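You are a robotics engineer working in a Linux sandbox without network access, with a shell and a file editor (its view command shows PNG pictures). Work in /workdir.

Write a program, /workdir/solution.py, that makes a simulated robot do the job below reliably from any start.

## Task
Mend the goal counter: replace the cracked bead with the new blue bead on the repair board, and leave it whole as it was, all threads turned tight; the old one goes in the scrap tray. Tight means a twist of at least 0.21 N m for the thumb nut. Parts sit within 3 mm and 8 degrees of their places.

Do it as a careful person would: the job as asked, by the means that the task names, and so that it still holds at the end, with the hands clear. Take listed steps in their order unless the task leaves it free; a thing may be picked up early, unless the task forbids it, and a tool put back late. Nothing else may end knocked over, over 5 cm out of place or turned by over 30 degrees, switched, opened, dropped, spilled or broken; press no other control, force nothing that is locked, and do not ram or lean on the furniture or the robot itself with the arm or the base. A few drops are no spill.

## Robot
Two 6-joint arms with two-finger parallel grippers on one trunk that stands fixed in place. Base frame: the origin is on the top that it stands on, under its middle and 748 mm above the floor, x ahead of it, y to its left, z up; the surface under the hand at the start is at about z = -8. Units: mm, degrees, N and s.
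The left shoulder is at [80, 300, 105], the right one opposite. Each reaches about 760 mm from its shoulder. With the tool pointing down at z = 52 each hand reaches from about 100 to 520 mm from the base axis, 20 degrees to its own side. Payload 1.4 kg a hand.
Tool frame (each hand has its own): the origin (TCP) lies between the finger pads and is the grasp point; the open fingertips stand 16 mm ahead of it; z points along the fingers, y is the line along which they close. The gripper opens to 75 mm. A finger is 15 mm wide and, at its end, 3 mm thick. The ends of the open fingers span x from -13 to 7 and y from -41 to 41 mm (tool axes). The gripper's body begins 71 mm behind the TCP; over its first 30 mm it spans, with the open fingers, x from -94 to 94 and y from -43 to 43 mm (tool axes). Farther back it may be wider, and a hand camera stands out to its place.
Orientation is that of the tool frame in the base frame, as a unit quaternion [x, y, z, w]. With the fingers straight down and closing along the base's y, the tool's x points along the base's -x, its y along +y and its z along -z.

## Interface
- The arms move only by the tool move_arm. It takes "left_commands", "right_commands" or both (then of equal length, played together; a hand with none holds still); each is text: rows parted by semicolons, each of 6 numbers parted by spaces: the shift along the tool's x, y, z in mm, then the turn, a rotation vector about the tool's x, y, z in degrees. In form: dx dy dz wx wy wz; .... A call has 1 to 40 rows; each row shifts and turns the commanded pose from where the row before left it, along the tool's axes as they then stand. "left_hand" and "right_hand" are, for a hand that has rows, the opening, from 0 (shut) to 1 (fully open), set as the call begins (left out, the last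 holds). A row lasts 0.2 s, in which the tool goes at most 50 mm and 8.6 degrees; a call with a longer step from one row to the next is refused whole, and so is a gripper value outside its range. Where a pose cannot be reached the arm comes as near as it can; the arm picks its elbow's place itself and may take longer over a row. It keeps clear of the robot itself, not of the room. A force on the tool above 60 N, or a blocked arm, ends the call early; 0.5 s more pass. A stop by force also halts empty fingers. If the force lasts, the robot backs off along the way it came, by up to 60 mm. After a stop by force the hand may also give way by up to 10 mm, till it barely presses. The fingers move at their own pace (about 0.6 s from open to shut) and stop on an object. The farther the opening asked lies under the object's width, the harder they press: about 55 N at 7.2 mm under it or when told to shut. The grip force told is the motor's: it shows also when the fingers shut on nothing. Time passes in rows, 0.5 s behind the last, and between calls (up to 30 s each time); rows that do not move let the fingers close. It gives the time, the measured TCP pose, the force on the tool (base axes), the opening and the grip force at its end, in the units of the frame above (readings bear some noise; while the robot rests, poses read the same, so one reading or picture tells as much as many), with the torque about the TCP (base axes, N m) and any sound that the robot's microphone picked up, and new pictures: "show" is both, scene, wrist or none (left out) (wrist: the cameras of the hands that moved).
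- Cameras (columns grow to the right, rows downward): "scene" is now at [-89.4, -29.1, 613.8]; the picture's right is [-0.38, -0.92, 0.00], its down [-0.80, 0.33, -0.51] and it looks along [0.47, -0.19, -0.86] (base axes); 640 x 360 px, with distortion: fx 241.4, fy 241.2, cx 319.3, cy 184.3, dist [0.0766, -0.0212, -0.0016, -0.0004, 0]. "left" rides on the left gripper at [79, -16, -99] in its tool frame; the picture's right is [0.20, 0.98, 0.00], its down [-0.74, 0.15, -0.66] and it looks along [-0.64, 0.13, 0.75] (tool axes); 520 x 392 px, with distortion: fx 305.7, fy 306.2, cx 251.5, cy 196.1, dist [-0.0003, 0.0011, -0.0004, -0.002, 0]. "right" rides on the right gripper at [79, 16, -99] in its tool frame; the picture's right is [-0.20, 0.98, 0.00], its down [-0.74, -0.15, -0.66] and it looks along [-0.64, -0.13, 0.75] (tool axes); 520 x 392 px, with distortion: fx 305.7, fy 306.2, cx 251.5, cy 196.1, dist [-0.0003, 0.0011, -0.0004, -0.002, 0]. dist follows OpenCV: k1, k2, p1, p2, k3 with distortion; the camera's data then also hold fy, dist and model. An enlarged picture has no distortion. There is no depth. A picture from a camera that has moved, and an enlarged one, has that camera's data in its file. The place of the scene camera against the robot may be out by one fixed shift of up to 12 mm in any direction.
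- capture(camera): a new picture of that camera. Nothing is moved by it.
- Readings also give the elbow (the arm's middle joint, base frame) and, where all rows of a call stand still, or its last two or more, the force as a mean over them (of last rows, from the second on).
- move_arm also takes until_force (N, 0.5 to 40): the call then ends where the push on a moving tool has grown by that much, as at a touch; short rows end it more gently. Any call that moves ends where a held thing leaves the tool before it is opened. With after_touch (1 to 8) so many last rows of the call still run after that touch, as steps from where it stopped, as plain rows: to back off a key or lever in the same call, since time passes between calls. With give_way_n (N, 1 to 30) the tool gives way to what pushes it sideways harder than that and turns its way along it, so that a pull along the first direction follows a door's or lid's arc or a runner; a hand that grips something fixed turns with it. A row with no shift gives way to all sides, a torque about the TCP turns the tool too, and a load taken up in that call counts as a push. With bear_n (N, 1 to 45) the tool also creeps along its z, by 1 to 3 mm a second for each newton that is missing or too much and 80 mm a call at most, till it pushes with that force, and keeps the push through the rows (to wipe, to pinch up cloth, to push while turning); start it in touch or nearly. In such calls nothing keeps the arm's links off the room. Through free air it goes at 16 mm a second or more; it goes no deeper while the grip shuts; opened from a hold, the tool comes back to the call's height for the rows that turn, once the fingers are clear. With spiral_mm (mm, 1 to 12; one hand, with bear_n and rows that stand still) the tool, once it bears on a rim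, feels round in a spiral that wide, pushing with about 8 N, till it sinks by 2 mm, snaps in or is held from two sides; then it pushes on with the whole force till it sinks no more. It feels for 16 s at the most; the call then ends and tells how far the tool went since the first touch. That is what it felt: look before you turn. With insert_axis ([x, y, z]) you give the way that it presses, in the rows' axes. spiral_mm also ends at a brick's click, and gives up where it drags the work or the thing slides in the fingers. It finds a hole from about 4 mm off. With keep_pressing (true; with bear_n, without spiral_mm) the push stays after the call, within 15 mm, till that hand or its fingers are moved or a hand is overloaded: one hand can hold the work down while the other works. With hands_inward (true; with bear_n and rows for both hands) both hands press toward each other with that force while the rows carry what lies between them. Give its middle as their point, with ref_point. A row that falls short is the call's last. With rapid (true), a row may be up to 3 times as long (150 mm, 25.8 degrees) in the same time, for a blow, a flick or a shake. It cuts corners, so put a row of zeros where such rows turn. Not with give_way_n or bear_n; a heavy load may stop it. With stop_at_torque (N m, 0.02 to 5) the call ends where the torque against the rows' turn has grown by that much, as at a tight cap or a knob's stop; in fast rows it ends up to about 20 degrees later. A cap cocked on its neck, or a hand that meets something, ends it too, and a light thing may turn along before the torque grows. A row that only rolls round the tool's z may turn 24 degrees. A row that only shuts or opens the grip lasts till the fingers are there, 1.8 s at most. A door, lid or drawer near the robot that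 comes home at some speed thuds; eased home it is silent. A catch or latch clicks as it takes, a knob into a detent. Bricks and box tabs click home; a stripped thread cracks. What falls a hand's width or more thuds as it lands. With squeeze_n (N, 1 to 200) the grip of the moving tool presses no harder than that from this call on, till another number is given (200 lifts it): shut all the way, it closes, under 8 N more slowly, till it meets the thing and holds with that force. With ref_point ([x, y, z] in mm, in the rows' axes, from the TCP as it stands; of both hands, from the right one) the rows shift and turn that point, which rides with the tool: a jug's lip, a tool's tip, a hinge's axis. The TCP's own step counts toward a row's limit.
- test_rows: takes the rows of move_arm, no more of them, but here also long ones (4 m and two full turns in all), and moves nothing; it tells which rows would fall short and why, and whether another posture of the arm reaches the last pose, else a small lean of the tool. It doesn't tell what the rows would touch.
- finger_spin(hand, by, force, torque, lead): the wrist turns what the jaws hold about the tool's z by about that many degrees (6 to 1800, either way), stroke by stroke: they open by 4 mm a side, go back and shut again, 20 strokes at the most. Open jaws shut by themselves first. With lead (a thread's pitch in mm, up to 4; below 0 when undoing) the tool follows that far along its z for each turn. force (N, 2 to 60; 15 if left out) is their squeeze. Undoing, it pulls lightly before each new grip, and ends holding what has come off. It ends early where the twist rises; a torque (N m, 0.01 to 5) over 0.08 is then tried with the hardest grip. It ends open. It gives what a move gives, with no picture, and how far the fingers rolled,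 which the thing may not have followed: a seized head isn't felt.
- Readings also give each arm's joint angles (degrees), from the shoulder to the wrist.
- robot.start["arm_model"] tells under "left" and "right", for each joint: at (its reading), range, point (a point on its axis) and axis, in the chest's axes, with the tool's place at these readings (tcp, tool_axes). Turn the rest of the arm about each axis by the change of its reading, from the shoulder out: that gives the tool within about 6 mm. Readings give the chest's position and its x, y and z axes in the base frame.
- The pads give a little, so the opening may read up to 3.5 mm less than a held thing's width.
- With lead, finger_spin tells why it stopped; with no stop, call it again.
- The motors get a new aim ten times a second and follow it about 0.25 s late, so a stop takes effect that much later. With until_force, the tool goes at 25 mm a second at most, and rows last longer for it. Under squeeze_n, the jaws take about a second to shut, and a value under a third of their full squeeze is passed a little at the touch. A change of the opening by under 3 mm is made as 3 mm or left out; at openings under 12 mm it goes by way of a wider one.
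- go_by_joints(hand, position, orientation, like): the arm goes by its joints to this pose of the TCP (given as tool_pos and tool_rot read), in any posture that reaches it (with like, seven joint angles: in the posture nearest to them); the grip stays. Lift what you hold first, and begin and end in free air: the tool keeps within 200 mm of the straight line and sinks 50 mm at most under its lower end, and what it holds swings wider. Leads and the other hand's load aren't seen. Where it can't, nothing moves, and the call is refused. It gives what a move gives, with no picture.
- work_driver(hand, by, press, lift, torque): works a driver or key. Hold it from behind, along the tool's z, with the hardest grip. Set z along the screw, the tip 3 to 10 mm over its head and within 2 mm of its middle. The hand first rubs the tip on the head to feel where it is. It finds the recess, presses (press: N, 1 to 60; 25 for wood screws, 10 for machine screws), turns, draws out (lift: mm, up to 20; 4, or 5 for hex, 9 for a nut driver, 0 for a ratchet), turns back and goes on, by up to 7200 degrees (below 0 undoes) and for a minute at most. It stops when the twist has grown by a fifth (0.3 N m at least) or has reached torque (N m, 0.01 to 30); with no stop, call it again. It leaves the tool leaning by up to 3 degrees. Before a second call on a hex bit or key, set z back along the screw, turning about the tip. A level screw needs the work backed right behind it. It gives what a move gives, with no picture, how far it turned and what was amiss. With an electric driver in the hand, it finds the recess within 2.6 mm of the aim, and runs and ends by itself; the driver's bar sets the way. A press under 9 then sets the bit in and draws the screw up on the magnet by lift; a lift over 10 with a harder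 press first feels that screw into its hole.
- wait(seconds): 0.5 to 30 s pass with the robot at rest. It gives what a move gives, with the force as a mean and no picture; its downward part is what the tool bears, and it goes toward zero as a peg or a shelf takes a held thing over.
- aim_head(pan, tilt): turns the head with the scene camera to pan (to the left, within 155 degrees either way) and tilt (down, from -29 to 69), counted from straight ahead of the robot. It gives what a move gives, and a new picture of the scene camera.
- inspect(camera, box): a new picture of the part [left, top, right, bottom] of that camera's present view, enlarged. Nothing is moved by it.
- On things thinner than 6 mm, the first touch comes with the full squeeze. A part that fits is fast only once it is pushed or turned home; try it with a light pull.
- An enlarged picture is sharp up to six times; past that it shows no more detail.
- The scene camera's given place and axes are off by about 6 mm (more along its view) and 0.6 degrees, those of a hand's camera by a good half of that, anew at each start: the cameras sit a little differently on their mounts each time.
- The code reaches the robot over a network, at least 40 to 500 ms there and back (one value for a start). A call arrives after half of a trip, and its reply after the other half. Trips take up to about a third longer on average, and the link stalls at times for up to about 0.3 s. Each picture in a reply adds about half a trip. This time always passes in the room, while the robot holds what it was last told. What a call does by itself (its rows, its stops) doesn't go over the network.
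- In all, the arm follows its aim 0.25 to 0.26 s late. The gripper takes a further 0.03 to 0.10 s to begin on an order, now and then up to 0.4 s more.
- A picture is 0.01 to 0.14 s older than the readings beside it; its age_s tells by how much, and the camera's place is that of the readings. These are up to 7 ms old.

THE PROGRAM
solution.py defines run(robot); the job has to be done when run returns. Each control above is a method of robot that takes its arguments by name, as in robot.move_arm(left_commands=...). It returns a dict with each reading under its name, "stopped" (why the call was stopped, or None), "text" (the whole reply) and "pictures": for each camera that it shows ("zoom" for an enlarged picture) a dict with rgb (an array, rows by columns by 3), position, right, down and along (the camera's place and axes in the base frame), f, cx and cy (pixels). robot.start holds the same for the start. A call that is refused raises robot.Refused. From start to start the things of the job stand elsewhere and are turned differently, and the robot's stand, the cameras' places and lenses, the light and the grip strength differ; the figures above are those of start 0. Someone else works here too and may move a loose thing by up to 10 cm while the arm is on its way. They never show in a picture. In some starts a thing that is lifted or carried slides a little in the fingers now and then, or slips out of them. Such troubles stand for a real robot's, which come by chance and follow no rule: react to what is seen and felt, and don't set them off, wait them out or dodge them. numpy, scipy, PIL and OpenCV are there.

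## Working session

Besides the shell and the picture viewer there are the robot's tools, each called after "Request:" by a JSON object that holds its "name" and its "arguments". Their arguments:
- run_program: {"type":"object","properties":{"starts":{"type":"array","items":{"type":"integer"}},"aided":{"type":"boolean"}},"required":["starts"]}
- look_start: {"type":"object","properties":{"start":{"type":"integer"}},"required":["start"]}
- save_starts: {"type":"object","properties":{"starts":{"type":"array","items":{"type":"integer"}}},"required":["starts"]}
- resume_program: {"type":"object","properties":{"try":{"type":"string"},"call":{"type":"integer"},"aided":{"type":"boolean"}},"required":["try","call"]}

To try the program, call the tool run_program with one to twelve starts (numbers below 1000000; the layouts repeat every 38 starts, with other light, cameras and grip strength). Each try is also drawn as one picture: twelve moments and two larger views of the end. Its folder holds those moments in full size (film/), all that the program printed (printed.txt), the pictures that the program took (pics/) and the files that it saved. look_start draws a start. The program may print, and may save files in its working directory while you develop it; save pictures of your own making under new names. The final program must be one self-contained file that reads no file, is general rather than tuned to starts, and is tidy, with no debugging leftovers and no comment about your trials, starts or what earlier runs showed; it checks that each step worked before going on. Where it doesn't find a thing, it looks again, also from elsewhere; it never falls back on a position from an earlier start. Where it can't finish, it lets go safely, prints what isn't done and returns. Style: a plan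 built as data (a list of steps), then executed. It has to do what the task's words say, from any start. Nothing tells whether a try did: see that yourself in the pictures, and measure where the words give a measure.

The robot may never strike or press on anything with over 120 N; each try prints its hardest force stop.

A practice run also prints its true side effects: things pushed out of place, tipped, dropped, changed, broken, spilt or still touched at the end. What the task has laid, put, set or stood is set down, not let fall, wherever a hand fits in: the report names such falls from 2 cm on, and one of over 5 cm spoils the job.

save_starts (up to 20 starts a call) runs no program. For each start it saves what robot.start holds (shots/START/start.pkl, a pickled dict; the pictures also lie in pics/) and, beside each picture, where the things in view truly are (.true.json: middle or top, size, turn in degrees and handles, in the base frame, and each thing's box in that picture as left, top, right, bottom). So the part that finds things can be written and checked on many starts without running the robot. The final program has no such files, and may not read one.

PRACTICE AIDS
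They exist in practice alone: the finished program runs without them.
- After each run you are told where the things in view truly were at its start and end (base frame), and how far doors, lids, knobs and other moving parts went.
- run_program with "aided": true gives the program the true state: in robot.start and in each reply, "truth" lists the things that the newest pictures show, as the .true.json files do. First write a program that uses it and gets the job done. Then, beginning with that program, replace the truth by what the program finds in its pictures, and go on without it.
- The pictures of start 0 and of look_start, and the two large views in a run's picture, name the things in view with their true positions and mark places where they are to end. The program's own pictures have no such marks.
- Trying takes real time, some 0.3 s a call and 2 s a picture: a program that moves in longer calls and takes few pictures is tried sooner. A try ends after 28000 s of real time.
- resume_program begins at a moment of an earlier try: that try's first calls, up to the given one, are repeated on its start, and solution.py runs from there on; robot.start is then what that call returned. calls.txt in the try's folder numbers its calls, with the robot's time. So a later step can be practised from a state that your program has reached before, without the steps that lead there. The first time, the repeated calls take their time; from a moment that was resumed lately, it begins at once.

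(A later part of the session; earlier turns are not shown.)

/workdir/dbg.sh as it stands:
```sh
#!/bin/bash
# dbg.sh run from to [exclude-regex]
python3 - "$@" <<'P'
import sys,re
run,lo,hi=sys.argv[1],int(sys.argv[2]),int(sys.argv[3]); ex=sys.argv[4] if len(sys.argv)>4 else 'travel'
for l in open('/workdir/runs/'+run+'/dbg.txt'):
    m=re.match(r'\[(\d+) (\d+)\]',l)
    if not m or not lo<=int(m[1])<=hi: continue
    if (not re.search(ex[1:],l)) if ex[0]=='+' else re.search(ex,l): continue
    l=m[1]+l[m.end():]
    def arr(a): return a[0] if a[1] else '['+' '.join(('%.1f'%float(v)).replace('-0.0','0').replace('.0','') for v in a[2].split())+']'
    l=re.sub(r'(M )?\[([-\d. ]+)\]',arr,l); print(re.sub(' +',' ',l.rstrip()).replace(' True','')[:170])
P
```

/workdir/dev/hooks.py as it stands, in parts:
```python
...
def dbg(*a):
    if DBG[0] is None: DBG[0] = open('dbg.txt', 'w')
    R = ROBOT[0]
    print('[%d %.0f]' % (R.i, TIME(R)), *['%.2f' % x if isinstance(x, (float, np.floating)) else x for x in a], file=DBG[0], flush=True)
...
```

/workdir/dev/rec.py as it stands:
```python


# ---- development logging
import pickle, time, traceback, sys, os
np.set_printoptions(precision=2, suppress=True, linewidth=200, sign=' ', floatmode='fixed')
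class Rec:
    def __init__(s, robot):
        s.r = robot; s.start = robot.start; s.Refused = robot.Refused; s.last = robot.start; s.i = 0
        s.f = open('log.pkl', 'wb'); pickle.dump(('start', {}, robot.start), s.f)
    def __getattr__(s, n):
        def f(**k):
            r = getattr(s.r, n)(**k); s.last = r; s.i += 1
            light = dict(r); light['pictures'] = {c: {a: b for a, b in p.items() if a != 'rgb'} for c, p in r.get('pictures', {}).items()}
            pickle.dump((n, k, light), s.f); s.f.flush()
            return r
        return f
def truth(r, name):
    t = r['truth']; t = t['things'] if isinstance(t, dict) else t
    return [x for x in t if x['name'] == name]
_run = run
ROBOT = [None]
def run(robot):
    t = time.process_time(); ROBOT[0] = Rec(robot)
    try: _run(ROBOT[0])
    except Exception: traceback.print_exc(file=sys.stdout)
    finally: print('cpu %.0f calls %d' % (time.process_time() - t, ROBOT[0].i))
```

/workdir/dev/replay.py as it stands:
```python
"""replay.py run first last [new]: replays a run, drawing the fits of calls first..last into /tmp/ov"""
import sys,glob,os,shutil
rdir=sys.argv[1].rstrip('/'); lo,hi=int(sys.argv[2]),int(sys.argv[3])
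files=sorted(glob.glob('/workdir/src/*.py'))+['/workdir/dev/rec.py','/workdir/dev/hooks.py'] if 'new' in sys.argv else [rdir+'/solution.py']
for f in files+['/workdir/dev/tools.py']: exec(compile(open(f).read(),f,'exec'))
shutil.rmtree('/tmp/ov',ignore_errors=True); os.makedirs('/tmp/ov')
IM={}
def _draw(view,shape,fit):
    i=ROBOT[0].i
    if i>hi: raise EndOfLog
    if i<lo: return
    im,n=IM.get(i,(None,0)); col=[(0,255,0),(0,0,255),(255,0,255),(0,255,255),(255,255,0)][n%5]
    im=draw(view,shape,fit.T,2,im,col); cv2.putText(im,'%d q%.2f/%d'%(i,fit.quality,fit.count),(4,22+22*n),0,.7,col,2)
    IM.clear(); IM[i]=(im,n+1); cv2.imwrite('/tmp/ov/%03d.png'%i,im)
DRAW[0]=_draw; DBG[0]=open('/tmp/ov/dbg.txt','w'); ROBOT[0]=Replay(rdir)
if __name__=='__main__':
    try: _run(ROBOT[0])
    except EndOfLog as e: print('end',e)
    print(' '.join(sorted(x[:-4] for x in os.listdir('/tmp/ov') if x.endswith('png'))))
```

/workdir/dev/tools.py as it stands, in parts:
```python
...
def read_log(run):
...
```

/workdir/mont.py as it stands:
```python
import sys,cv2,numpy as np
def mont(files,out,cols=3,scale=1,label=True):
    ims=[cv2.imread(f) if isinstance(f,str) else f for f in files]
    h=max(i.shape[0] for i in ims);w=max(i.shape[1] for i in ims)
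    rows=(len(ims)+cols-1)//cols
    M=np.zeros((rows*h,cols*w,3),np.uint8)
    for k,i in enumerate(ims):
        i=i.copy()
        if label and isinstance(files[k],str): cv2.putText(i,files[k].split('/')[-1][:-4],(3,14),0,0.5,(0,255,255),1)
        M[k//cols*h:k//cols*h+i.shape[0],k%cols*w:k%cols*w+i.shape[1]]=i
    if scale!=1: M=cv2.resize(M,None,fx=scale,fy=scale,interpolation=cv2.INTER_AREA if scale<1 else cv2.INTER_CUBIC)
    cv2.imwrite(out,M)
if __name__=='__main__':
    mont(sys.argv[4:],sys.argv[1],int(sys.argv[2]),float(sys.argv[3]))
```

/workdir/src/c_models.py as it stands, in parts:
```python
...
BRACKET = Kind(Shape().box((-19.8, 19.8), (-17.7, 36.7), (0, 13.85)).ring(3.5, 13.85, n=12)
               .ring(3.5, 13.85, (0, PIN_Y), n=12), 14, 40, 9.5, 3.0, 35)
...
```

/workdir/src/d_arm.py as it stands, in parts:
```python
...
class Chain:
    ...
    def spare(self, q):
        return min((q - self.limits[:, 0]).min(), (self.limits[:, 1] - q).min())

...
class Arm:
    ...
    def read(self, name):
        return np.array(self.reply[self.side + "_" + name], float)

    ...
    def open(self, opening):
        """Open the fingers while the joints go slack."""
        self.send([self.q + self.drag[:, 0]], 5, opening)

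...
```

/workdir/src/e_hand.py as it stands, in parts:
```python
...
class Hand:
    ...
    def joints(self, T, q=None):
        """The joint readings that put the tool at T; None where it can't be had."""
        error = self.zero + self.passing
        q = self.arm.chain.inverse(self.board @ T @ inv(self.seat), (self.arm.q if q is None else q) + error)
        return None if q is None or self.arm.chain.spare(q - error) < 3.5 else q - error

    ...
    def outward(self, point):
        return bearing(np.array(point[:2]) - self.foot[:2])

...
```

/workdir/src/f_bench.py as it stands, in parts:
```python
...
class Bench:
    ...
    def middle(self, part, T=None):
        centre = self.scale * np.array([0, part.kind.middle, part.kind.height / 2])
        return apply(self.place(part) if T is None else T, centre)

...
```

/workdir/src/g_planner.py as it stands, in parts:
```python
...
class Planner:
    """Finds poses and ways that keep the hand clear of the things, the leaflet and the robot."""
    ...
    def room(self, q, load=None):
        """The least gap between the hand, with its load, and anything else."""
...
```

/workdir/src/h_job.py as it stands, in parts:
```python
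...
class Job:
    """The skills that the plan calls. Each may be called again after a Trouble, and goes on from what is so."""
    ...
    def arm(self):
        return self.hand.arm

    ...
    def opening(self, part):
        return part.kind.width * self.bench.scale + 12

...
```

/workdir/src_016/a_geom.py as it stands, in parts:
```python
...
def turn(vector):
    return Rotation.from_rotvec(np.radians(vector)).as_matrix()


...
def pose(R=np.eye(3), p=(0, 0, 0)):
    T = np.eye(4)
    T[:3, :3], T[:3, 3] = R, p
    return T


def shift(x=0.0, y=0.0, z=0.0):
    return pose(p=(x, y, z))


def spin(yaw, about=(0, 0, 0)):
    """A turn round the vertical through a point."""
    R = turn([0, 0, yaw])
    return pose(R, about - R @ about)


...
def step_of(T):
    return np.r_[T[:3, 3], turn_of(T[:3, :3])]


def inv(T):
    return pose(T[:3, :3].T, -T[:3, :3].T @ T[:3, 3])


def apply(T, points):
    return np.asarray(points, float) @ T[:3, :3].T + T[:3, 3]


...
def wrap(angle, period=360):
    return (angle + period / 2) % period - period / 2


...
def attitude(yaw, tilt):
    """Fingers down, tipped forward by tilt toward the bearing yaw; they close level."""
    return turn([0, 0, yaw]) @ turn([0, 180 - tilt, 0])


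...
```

View /tmp/m.png

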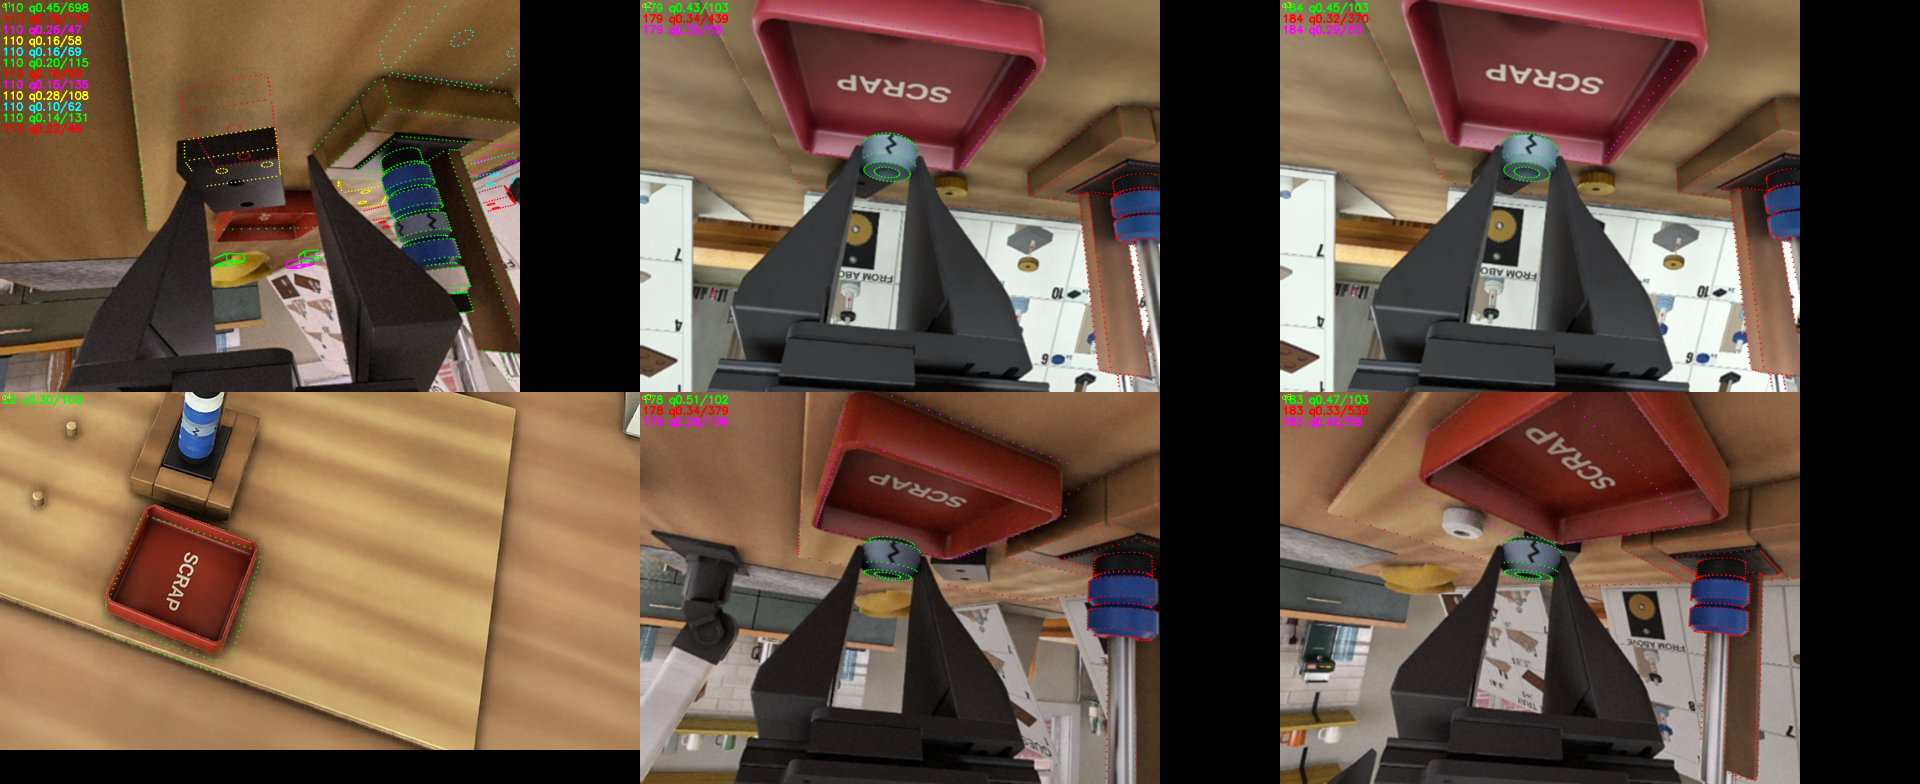

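```bash
cd /workdir && cat > dev/tr.py <<'P'
"""tr.py run first last name...: true poses in the (true, first) board frame"""
import glob,sys
for f in sorted(glob.glob('/workdir/src/*.py'))+['/workdir/dev/tools.py']: exec(compile(open(f).read(),f,'exec'))
def things(r):
    t=r.get('truth',[]); return t['things'] if isinstance(t,dict) else t
def true_board(L):
    b=[x for r in L for x in things(r[2]) if x['name']=='repair board'][0]; s=(b['size'][0]+b['size'][1])/760
    return pose(turn([0,0,b['yaw']]),b['centre'][:2]+[b['foot_top_z'][0]+9*s]),b['yaw']
if __name__=='__main__':
    L=read_log('runs/'+sys.argv[1]); B,yaw=true_board(L); last={}
    for i in range(int(sys.argv[2]),min(len(L),int(sys.argv[3])+1)):
        for n in sys.argv[4:]:
            s=' '.join('%s y%d t%d'%(apply(inv(B),x['centre']).round().astype(int).tolist(),wrap(x['yaw']-yaw),x['tilt']) for x in things(L[i][2]) if n in x['name'])
            if s and s!=last.get(n): print(i,n,s); last[n]=s
P
python3 dev/tr.py 019_start0 105 120 bracket; ./dbg.sh 019_start0 105 120 '+##'; sed -n 107,111p runs/019_start0/calls.txt | cut -c1-80; ./dbg.sh 019_start7 0 2000 'locate|travel|regroup' | sed -n '/thread_on bumper/,$p' | head -34 | cut -c1-130
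```

```text
105 bracket [-10, -97, 35] y-64 t1
107 bracket [-8, -94, 6] y-64 t0
108 bracket [-4, -97, 8] y-65 t4
109 bracket [-3, -96, 38] y-65 t2
111 bracket [-3, -96, 38] y-65 t1
113 bracket [-81, -3, 282] y-14 t12
114 bracket [-82, -6, 282] y-14 t13
116 bracket [-65, -8, 6] y18 t0
107 372.9 s move_arm
108 374.9 s move_arm
109 377.6 s move_arm
110 377.9 s capture
111 380.0 s inspect
262 == thread_on bumper
262 == pick_up bumper
264 trim n1 [0.8 -1.1 -1.5]
265 lying bumper q0.32/89 [-66.3 110.6 -0.7 -0.1 0 -19.6] d [-1.2 1.4 -0.3]
266 glide [-67.9 106.1 16.7] y71 t32 miss [-0.4 0.4 0.9] F [-1.5 -1.8 1.3] w 35.90
267 grip 7 w 22.20 f 5.80
268 glide [-67.9 106.6 48] y71 t32 miss [0.7 0.9 -2.4] F [-0.4 0.3 -0.9] w 22.20
270 held bumper q0.31/64 d [-0.5 -0.5 1.1 -0.8 0 0] at [-2 -1.1 195.7 -0.4 -0.8 -0.7]
271 glide [0.3 -3.9 194.9] y90 t33 miss [1.3 0.4 2.4] F [0.9 0.3 0.4] w 22.20
272 held bumper q0.33/64 d [0.5 0.5 -0.2 0.2 0.1 0] at [1.9 1 179.6 0.5 -0.4 -0.1]
280 trim False n8 [-0.3 0.2 0.1]
281 glide [-0.3 -4.4 182.1] y90 t32 miss [0.2 0.8 1.5] F [1.2 -2.3 1.2] w 22.20
282 glide [-0.3 -4.4 151.7] y90 t32 miss [-0.2 0.2 5] F [0.3 -1.7 2.5] w 22.90
283 wiggle 1.60 miss [-0.2 0.1 -1.9] F [-2.5 1.9 2.5]
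284 wiggle 2.60 miss [-0.4 0.1 -2] F [-2 1 2.4]
285 wiggle 4 miss [0.2 0.2 -2] F [-1.7 0 1.3]
285 !! thread_on the bumper doesn't go on
286 glide [-0.1 -4.2 166.7] y90 t32 miss [0.2 0 -2] F [-1.8 1.9 -2.3] w 22.90
287 held bumper q0.28/59 d [-0.5 -0.4 0.3 -1.2 -0.1 0] at [-0.1 -0.3 147.2 -1.4 0.1 0]
287 frame lift -0.19 of 7.95 q0.28/314
288 glide [-0.1 -4.2 211.1] y90 t32 miss [0 0.9 -1.9] F [-1.9 0.1 -1.5] w 22.90
288 == thread_on bumper
290 held bumper q0.36/65 d [-0.2 0.1 -0.1 1.4 0 0] at [-0.1 1.3 193.5 1.7 -0.5 0.1]
291 glide [0.4 -4 194.9] y90 t32 miss [-0.6 0.8 -0.7] F [0.5 0.2 1.1] w 22.90
292 held bumper q0.37/64 d [-0.1 0.3 -0.1 -0.1 0 0] at [-0.9 1.2 176.6 0.1 0.8 0.1]
293 glide [0.4 -4.3 182] y90 t32 miss [0.8 0.8 0.2] F [0.9 -0.8 1.4] w 22.90
294 glide [0.4 -4.3 151.6] y90 t32 miss [0.3 0.2 5.2] F [-0.7 -0.1 4.1] w 22.90
295 wiggle 1.60 miss [0.2 -0.2 -1.8] F [-1.9 0 2.1]
296 wiggle 2.60 miss [0.2 -0.3 -1.8] F [-2 1 1.6]
297 wiggle 4 miss [0.1 -0.1 -1.8] F [-1.6 1.8 0.7]
297 !! thread_on the bumper doesn't go on
298 glide [0.5 -4.4 166.8] y90 t32 miss [0.4 -0.4 0.3] F [-1.7 0.3 -1.1] w 22.90
299 held bumper q0.33/56 d [0.1 0.1 0.1 -0.5 0.1 0] at [0.6 -0.6 149.6 -0.9 0.1 0]
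299 frame lift -0.52 of 10.26 q0.38/315
```

```bash
cd /workdir && for s in 1 5 7 8 9 12 14; do echo "-- $s" $(./dbg.sh 019_start$s 0 2000 '+grip 7' | cut -d' ' -f4- | head -2); ./dbg.sh 019_start$s 0 2000 'locate|travel|regroup|trim|held|lying|grip|pick' | sed -n '/thread_on bumper/,/on rod bumper/p' | sed -n '5,11p' | sed 's/glide \[[-0-9. ]* \([0-9.]*\)\] y[0-9]* t[0-9]*/g\1/; s/ F \[[-0-9.]* [-0-9.]* / F[/' | cut -d' ' -f2- | cut -c1-50 | tr '\n' '|'; echo; done; python3 - <<'P'
import cv2,glob
f=sorted(glob.glob('/workdir/runs/019_start0/pics/*right.png'))[-1]; im=cv2.imread(f)[90:250,140:360]; cv2.imwrite('/tmp/m.png',cv2.resize((255*(im/255.)**.6).astype('uint8'),None,fx=3,fy=3,interpolation=cv2.INTER_CUBIC))
P
```

```text
-- 1 w 20.40 f 6.80 w 19.00 f 7.30
g159.8 miss [-1.7 0.6 1.2] F[0.2] w 20.40|g133.3 miss [-0.6 1.1 1.9] F[2.1] w 20.40|g112.3 miss [-0.7 1.1 1] F[0.8] w 20.40|on rod bumper q0.25/76 rise 0.00 -> 0.57 [0.3 0.1 |
-- 5 w 20.70 f 5.30 w 19.10 f 7.20
g162.5 miss [-0.1 -0.1 0.4] F[0.5] w 20.70|g135.6 miss [0 0.8 5.8] F[4] w 20.70|wiggle 1.60 miss [0.1 0.2 -1.9] F[1]|wiggle 2.60 miss [0.4 -1 -6] F[-1]|g114.2 miss [0.6 2 1] F[1.3] w 20.70|on rod bumper q0.34/74 rise 0.00 -> -0.02 [-0.1 0 |
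-- 7 w 23.30 f 6.80 w 22.20 f 5.80
g182.1 miss [0.2 0.8 1.5] F[1.2] w 22.20|g151.7 miss [-0.2 0.2 5] F[2.5] w 22.90|wiggle 1.60 miss [-0.2 0.1 -1.9] F[2.5]|wiggle 2.60 miss [-0.4 0.1 -2] F[2.4]|wiggle 4 miss [0.2 0.2 -2] F[1.3]|!! thread_on the bumper doesn't go on|g166.7 miss [0.2 0 -2] F[-2.3] w 22.90|
-- 8 w 22.20 f 7.10 w 21.60 f 4.60
g174.8 miss [-0.2 -0.5 -1.6] F[1.5] w 22.10|g145.8 miss [0.3 0 5.2] F[2.8] w 22.10|wiggle 1.60 miss [1.1 0.2 -2.9] F[1.2]|wiggle 2.60 miss [1.5 0.5 -3.4] F[0.5]|wiggle 4 miss [0.8 -3.6 -6.9] F[-1.3]|g122.3 miss [0.8 1.4 3.4] F[1.1] w 22.10|on rod bumper q0.28/75 rise 0.00 -> 0.08 [0.2 0 0 |
-- 9 w 22.50 f 7.00 w 17.20 f 9.50
g174.2 miss [0 -0.5 -0.7] F[0.5] w 22.30|g145 miss [0.7 -0.5 3.1] F[0.6] w 22.50|g121.3 miss [0.5 -0.1 0.6] F[1.2] w 22.50|on rod bumper q0.35/74 rise 0.00 -> 0.07 [-0.2 0 0|
-- 12 w 22.70 f 6.40 w 18.90 f 5.40
g175.8 miss [-0.8 -0.9 0.2] F[0.4] w 22.40|g146.3 miss [1.6 0.7 1.7] F[1.6] w 22.70|g122.3 miss [0.5 -0.3 0.4] F[0.9] w 22.70|on rod bumper q0.29/75 rise 0.00 -> -0.17 [-0.2 0.|
-- 14 w 20.60 f 4.60 w 15.80 f 5.10
g162.4 miss [-0.7 -0.4 0.7] F[0.8] w 20.30|g135.5 miss [0.4 1.8 4.8] F[3.1] w 20.30|wiggle 1.60 miss [0.2 0.1 -1] F[2.5]|wiggle 2.60 miss [-0.1 1.4 -5] F[-1.2]|g114 miss [0.4 1 0.4] F[1.1] w 20.30|on rod bumper q0.24/75 rise 0.00 -> 0.20 [-0.1 0 0|
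```

View /tmp/m.png

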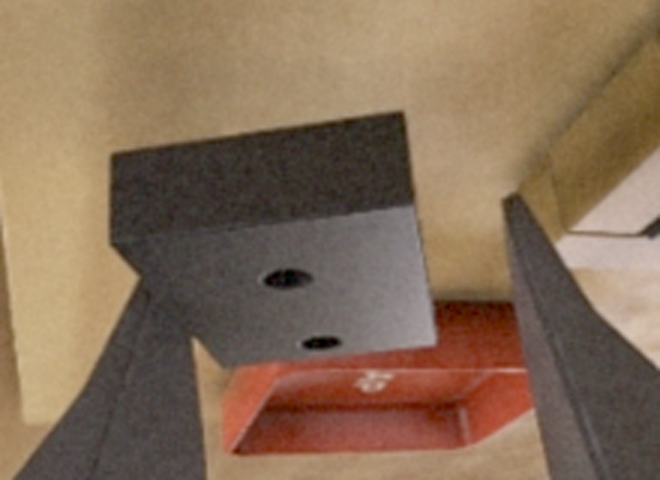

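```bash
cd /workdir && cat > dev/ins.py <<'P'
"""ins.py batch: wiggles per insertion, twists, troubles"""
import sys,glob,re
for d in sorted(glob.glob('/workdir/runs/%s_*'%sys.argv[1]),key=lambda d:int(d.split('start')[-1])):
    out=[]; tw=[]
    for l in open(d+'/dbg.txt'):
        if '== thread_on' in l: out.append(l.split()[-1][:2])
        elif ' wiggle' in l: out[-1]+='w'
        elif "doesn't go on" in l: out[-1]+='X'
        elif ' twist' in l: tw.append(float(l.split()[3]))
        elif '== tighten' in l: tw=[]
    print(d.split('start')[-1],' '.join(out),'| tw',len(tw),'%.2f'%max(tw) if tw else '')
P
python3 dev/ins.py 019; ./dbg.sh 019_start5 150 186 '+frame lift|held|grip' | cut -c1-120; ./dbg.sh 019_start12 0 2000 'locate|travel|regroup|trim|pick' | grep -B7 -A1 "draw_off new" | cut -c1-130;  for s in 12 7; do ./dbg.sh 019_start$s 0 2000 '+lying blue|spot blue|!! see'; done
```

```text
0  | tw 0 
1 be beww be bu brw nu | tw 4 0.58
5 be bew be buww br nu | tw 0 
6  | tw 0 
7 be be beww be buwwwX buwwwX buwwwX buwwwX buwwwX buwwwwwX buwwwX buwwwX | tw 0 
8 be be be buwww brw nu | tw 17 0.59
9 bew be be bu br nu | tw 3 0.57
10  | tw 0 
12 be bew be be be bu br nu | tw 3 0.54
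14 bew be be buww br nu | tw 4 0.50
156 grip 25 w 24.20 f 23.20
158 held cracked bead q0.50/91 d [0 0.8 1.2 -1 0.1 0] at [0.2 -0.1 67.3 -1.4 0.1 -0.1]
158 frame lift 3.46 of 8.81 q0.34/392
169 grip 25 w 24.20 f 22.10
171 held cracked bead q0.58/83 d [0.5 0.9 -0.1 -1.3 0.2 0] at [1 -0.4 67.1 -1.8 0.2 0]
171 frame lift 3.43 of 8.75 q0.34/399
184 grip 25 w 23.80 f 23.10
186 held cracked bead q0.48/86 d [0.8 0.7 0.2 -1 0.1 0] at [0.8 -0.6 65.8 -1.2 0.3 0.1]
186 frame lift 0.13 of 8.20 q0.35/395
183 glide [-0.2 -4.3 177.4] y89 t32 miss [0.6 -0.3 0.8] F [0.4 1.1 1.6] w 26.20
184 glide [-0.2 -4.3 147.9] y89 t32 miss [0.4 1 0.4] F [1.1 0.2 1] w 26.20
185 glide [-0.2 -4.3 85.6] y89 t32 miss [-0.2 1 3.5] F [-2 -1.2 7.3] w 26.20
187 on rod new bead q0.33/107 rise 0.00 -> 2.23 [0.3 0.1 0 0.1]
188 glide [-5.1 0.5 194.3] y90 t33 miss [0.7 1.9 -1.8] F [-0.7 -1.2 -1.4] w 39.00
189 glide [-4.3 2.4 202.3] y90 t32 miss [0.5 -1.1 0.3] F [-0.2 -0.7 -1.5] w 39.00
189 == thread_on new bead
189 == draw_off new bead
191 on rod new bead False q0.11/113 rise 2.23 -> 2.23 [0.1 2.5 -7.5 2.9]
153 lying blue bead q0.49/122 [-148.2 44.1 0.3 0 0.1 46] d [-0.1 0 0.3]
220 spot blue bead [-124.9 108.2 0.8 0 0 0]
220 !! see_lying the blue bead is not where it was
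223 lying blue bead q0.48/123 [-125.4 108.7 0.6 0.1 0 0] d [-0.5 0.5 -0.3]
164 lying blue bead q0.52/121 [-205.3 44.7 0.1 0 0.1 1.3] d [-0.1 0.6 0.1]
221 spot blue bead [-222.1 2.4 0.3 0 0.1 0]
221 !! see_lying the blue bead is not where it was
223 lying blue bead q0.46/123 [-221.8 3.4 0.2 0 0.1 0] d [0.3 0.9 0]
```

```bash
cd /workdir && python3 dev/tr.py 019_start5 155 173 frame cracked; python3 dev/tr.py 019_start12 183 189 frame 'blue bead' | cut -c1-150; ./dbg.sh 019_start12 176 187 '+held|locate' | cut -c1-130; python3 dev/tr.py 019_start9 0 500 'scrap tray';  python3 dev/tr.py 019_start7 0 500 'scrap tray'; python3 dev/replay.py runs/019_start5 158 158 >/dev/null; cp /tmp/ov/158.png /tmp/a1.png;  python3 dev/replay.py runs/019_start12 187 187 >/dev/null; python3 mont.py /tmp/m.png 2 0.65 /tmp/a1.png /tmp/ov/187.png
```

```text
155 frame [0, 9, 76] y1 t1
155 cracked [-1, 1, 64] y2 t1
156 frame [0, 8, 76] y0 t1
156 cracked [0, 1, 64] y3 t1
157 frame [0, 8, 76] y0 t0
157 cracked [0, 0, 73] y3 t2
159 cracked [0, 0, 64] y4 t1
160 frame [-3, 8, 77] y0 t3
160 cracked [-3, 0, 64] y3 t3
161 frame [0, 7, 76] y0 t0
161 cracked [0, 0, 63] y2 t0
164 frame [0, 9, 76] y0 t2
164 cracked [-1, 1, 64] y1 t2
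169 frame [0, 9, 76] y1 t1
169 cracked [0, 1, 64] y2 t2
170 frame [0, 7, 76] y1 t0
170 cracked [0, 0, 72] y2 t2
172 frame [0, 8, 76] y1 t0
172 cracked [0, 0, 65] y2 t2
173 frame [-4, 8, 77] y0 t3
173 cracked [-4, 0, 64] y1 t3
183 frame [1, 8, 83] y1 t0
183 blue bead [0, 0, 40] y1 t0 [0, 0, 54] y1 t0 [1, -1, 167] y-84 t0 [-147, 44, 7] y46 t0
184 blue bead [0, 0, 40] y1 t0 [0, 0, 54] y1 t0 [1, 1, 137] y-84 t0 [-147, 44, 7] y46 t0
185 frame [0, 9, 83] y0 t0
185 blue bead [0, 0, 40] y0 t0 [0, 1, 54] y0 t0 [-1, 1, 78] y-84 t0 [-147, 44, 7] y46 t0
186 frame [2, 10, 84] y0 t2
186 blue bead [1, 1, 41] y0 t2 [1, 1, 55] y0 t2 [1, 1, 70] y-78 t2 [-147, 44, 7] y46 t0
188 frame [1, 9, 83] y0 t0
188 blue bead [1, 1, 40] y0 t0 [1, 1, 54] y1 t0 [1, 1, 69] y-77 t0 [-147, 44, 7] y46 t0
179 held new bead q0.39/101 d [1.3 -0.4 0.4 -0.3 0.4 0] at [-1 -1.6 187.5 0 0.7 -0.1]
179 locate q0.39/222 d [-0.1 0.8 -0.1] s1.053 [-0.7 -4.8 205.3] y89 t32
181 held new bead q0.48/101 d [0.3 0.3 -0.1 0 0 0] at [0.1 1.9 174.2 0.3 0.1 0.1]
181 locate q0.40/241 d [0.1 0.1 -0.2] s1.053 [0 -2.4 192] y89 t32
187 locate q0.20/472 d [-2 -0.6 -0.3] s1.053 [-5.1 0.5 90.3] y90 t33
0 scrap tray [156, -33, 10] y0 t0
264 scrap tray [159, -27, 10] y0 t0
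442 scrap tray [159, -28, 10] y0 t0
458 scrap tray [158, -29, 10] y0 t0
0 scrap tray [23, -105, 10] y-93 t0
192 scrap tray [24, -104, 10] y-93 t0
193 scrap tray [28, -107, 10] y-95 t0
```

View /tmp/m.png

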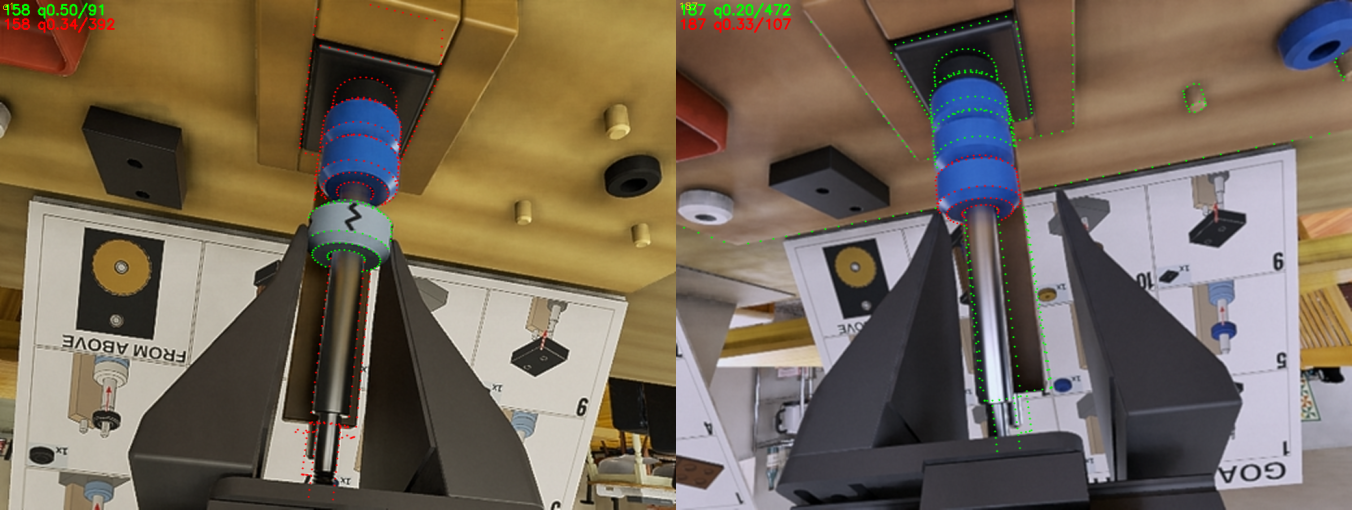

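```bash
cd /workdir && cat > /tmp/c.py <<'P'
import re,sys
sys.argv=['x']; __name__='x'; exec(open('/workdir/dev/tr.py').read())
rows=[]
for d in sorted(glob.glob('/workdir/runs/01[69]_*')):
    L=read_log(d)
    for l in open(d+'/dbg.txt'):
        m=re.match(r'\[(\d+) \d+\]\s+locate True.* s([\d.]+) \[(.*)\] y(-?\d+) t(-?\d+)',l)
        if not m: continue
        i,s,p,y,t=int(m[1]),float(m[2]),[float(v) for v in m[3].split()],int(m[4]),int(m[5])
        if np.hypot(*p[:2])>12 or p[2]>100*s: continue
        T=pose(attitude(y,t),p); a=apply(inv(T),(0,0,158*s)); b=apply(inv(T),(0,29*s,143.5*s))
        f=[x for x in things(L[i][2]) if 'frame' in x['name']]
        side='left' if L[i][1]['camera']=='left' else 'right'
        rows.append((a[2],'%s:%d stud(%.0f,%.1f) t%d tip%s F%.1f'%(d.split('start')[-1],i,a[0],a[2],t,f[0]['tilt'] if f else '?',L[i-1][2][side+'_contact_force'][2])))
print(' | '.join(r[1] for r in sorted(rows)[:34]))
P
python3 /tmp/c.py; ./dbg.sh 019_start9 255 266 'xx' | cut -c1-120; python3 - <<'P'
import cv2,glob
im=cv2.imread('/workdir/start0/pics/000_left.png')[150:]; f=sorted(glob.glob('/workdir/runs/019_start12/pics/*right.png'))[-3]; im=cv2.hconcat([im,cv2.imread(f)[150:]]); cv2.imwrite('/tmp/m.png',cv2.resize((255*(im/255.)**.5).astype('uint8'),None,fx=1.2,fy=1.2,interpolation=cv2.INTER_CUBIC))
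P
```

```text
255 tray False q0.12/56
256 tray q0.51/120 [156.8 -28.8 0 -0.1 0.1 0.1]
257 travel [156.8 -34.2 52.4] y88 t38 miss [-0.8 -1 -1.2] w 26.20
258 held cracked bead q0.53/104 d [0.1 0.1 0 0.2 0 0] at [156.1 -29.8 32.8 -0.2 -0.1 -1.9]
258 locate q0.44/367 d [0 0.1 -0.1] s1.043 [156 -35.1 51.1] y88 t38
258 tray False q0.15/65
259 glide [156 -35.1 111.1] y88 t38 miss [-1.7 -2.2 -3.1] F [0.5 0.5 -0.7] w 26.20
259 == find_tray
260 tray False q0.15/65
261 tray q0.20/52 [161.3 -48.9 0 0 0 7.7]
262 travel [159.8 -51.6 54.2] y60 t31 miss [1.2 0.9 0.7] w 26.20
263 held cracked bead q0.53/105 d [-0.1 -0.3 0 -0.4 0 0] at [162.4 -48.1 36 -6.9 1.8 -29.4]
263 locate False q0.37/46 d [-0.1 0.1 0.1] s1.043 [160.9 -50.6 54.9] y60 t31
263 tray q0.51/62 [158.6 -44.6 0 0.1 0 0.2]
264 glide [160 -51.5 21.1] y60 t31 miss [1.4 1.4 2.8] F [-0.6 -0.7 3] w 26.20
266 glide [161.1 -50.3 53.1] y60 t32 miss [0.2 0.6 -0.1] F [0.5 -0.1 -1.5] w 39.30Traceback (most recent call last):
  File "/tmp/c.py", line 14, in <module>
    rows.append((a[2],'%s:%d stud(%.0f,%.1f) t%d tip%s F%.1f'%(d.split('start')[-1],i,a[0],a[2],t,f[0]['tilt'] if f else '?',L[i-1][2][side+'_contact_force'][2])))
                                                                                                                             ~~~~~~~~~^^^^^^^^^^^^^^^^^^^^^^^
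KeyError: 'right_contact_force'
```

View /tmp/m.png

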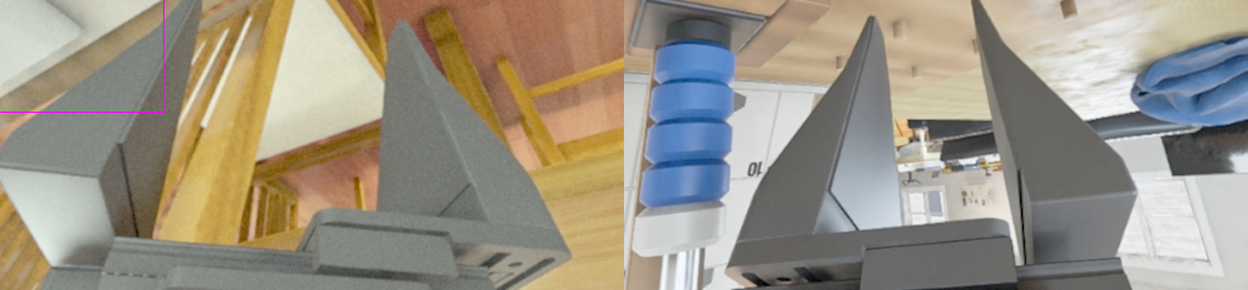

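```bash
cd /workdir && sed -i "s/L\[i-1\]\[2\]\[side+'_contact_force'\]\[2\]/L[i-1][2].get(side+'_contact_force',[0,0,0])[2]/" /tmp/c.py; python3 /tmp/c.py; cat > /tmp/d.py <<'P'
import sys
sys.argv=['x','runs/019_start6','900','900']; __name__='x'; exec(open('/workdir/dev/replay.py').read())
def sd(job,part,spots,floor,leans):
    h=job.hand; print('foot',h.foot,len(spots),step_of(part.T),[ (p.name,p.T[:3,3]) for p in job.bench.parts if p.where=='board'])
    P=Planner(job.bench,job.opening(part)); middle=job.bench.middle(part,np.eye(4))
    for c,spot in spots[:8]:
        o=[]
        for aside in (0,25,-25,50,-50):
            T=shift(*spot,0)@spin(h.outward(spot)+aside-90)@shift(y=-middle[1])@inv(part.T); q=h.joints(T)
            o.append(None if q is None else '%.0f/%.0f'%(h.arm.chain.spare(q),P.room(q)))
        print(spot,o)
    raise EndOfLog
_sd=Job.set_down; Job.set_down=lambda j,p,*a: (sd if p.kind is BRACKET else _sd)(j,p,*a)
try: _run(ROBOT[0])
except EndOfLog: pass
P
python3 /tmp/d.py
```

```text
9:175 stud(-54,-64.9) t36 tip1 F2.3 | 5:178 stud(-38,-64.7) t28 tip1 F3.6 | 14:155 stud(-36,-64.6) t28 tip1 F3.0 | 5:165 stud(-39,-64.3) t29 tip2 F3.6 | 9:284 stud(-43,-64.2) t32 tip2 F-0.2 | 12:187 stud(-41,-64.1) t33 tip2 F0.7 | 10:165 stud(-40,-64.0) t28 tip1 F2.8 | 7:153 stud(-38,-63.7) t28 tip0 F3.0 | 5:211 stud(-42,-63.7) t32 tip3 F1.1 | 5:147 stud(-39,-63.6) t28 tip0 F1.4 | 12:193 stud(-55,-63.5) t36 tip1 F1.6 | 7:217 stud(-44,-63.2) t33 tip2 F1.1 | 14:201 stud(-44,-63.1) t31 tip0 F0.1 | 8:166 stud(-55,-63.1) t36 tip1 F1.4 | 1:150 stud(-40,-63.0) t28 tip0 F0.8 | 3:148 stud(-49,-62.8) t32 tip0 F0.0 | 4:147 stud(-36,-62.7) t28 tip0 F0.7 | 7:168 stud(-62,-62.6) t40 tip0 F1.3 | 8:201 stud(-43,-62.4) t33 tip3 F0.0 | 1:184 stud(-44,-62.3) t32 tip0 F0.3 | 12:216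 stud(-56,-62.1) t38 tip3 F2.1 | 9:157 stud(-39,-61.7) t28 tip0 F0.2 | 4:180 stud(-45,-61.4) t32 tip0 F-0.2 | 12:158 stud(-63,-61.3) t40 tip0 F0.5 | 12:142 stud(-36,-61.2) t28 tip0 F0.3 | 8:142 stud(-36,-61.1) t28 tip0 F0.9 | 3:182 stud(-50,-60.2) t33 tip0 F0.3 | 7:241 stud(-43,-59.5) t32 tip0 F-0.2 | 12:237 stud(-42,-58.5) t32 tip0 F0.2 | 9:302 stud(-41,-58.3) t32 tip0 F-0.6 | 8:225 stud(-42,-57.7) t31 tip0 F0.4 | 3:133 stud(-37,-55.3) t28 tip0 F0.5 | 14:137 stud(-34,-55.1) t28 tip0 F1.0 | 10:149 stud(-32,-54.8) t28 tip0 F1.5
foot [ -14.45 -225.72   57.37] 0 [  11.81   -0.14   13.82  111.86 -112.06  -26.89] [('thumb nut', array([121.86,  76.26,  -0.08])), ('new bead', array([-106.71, -116.78,   -0.11]))]
```

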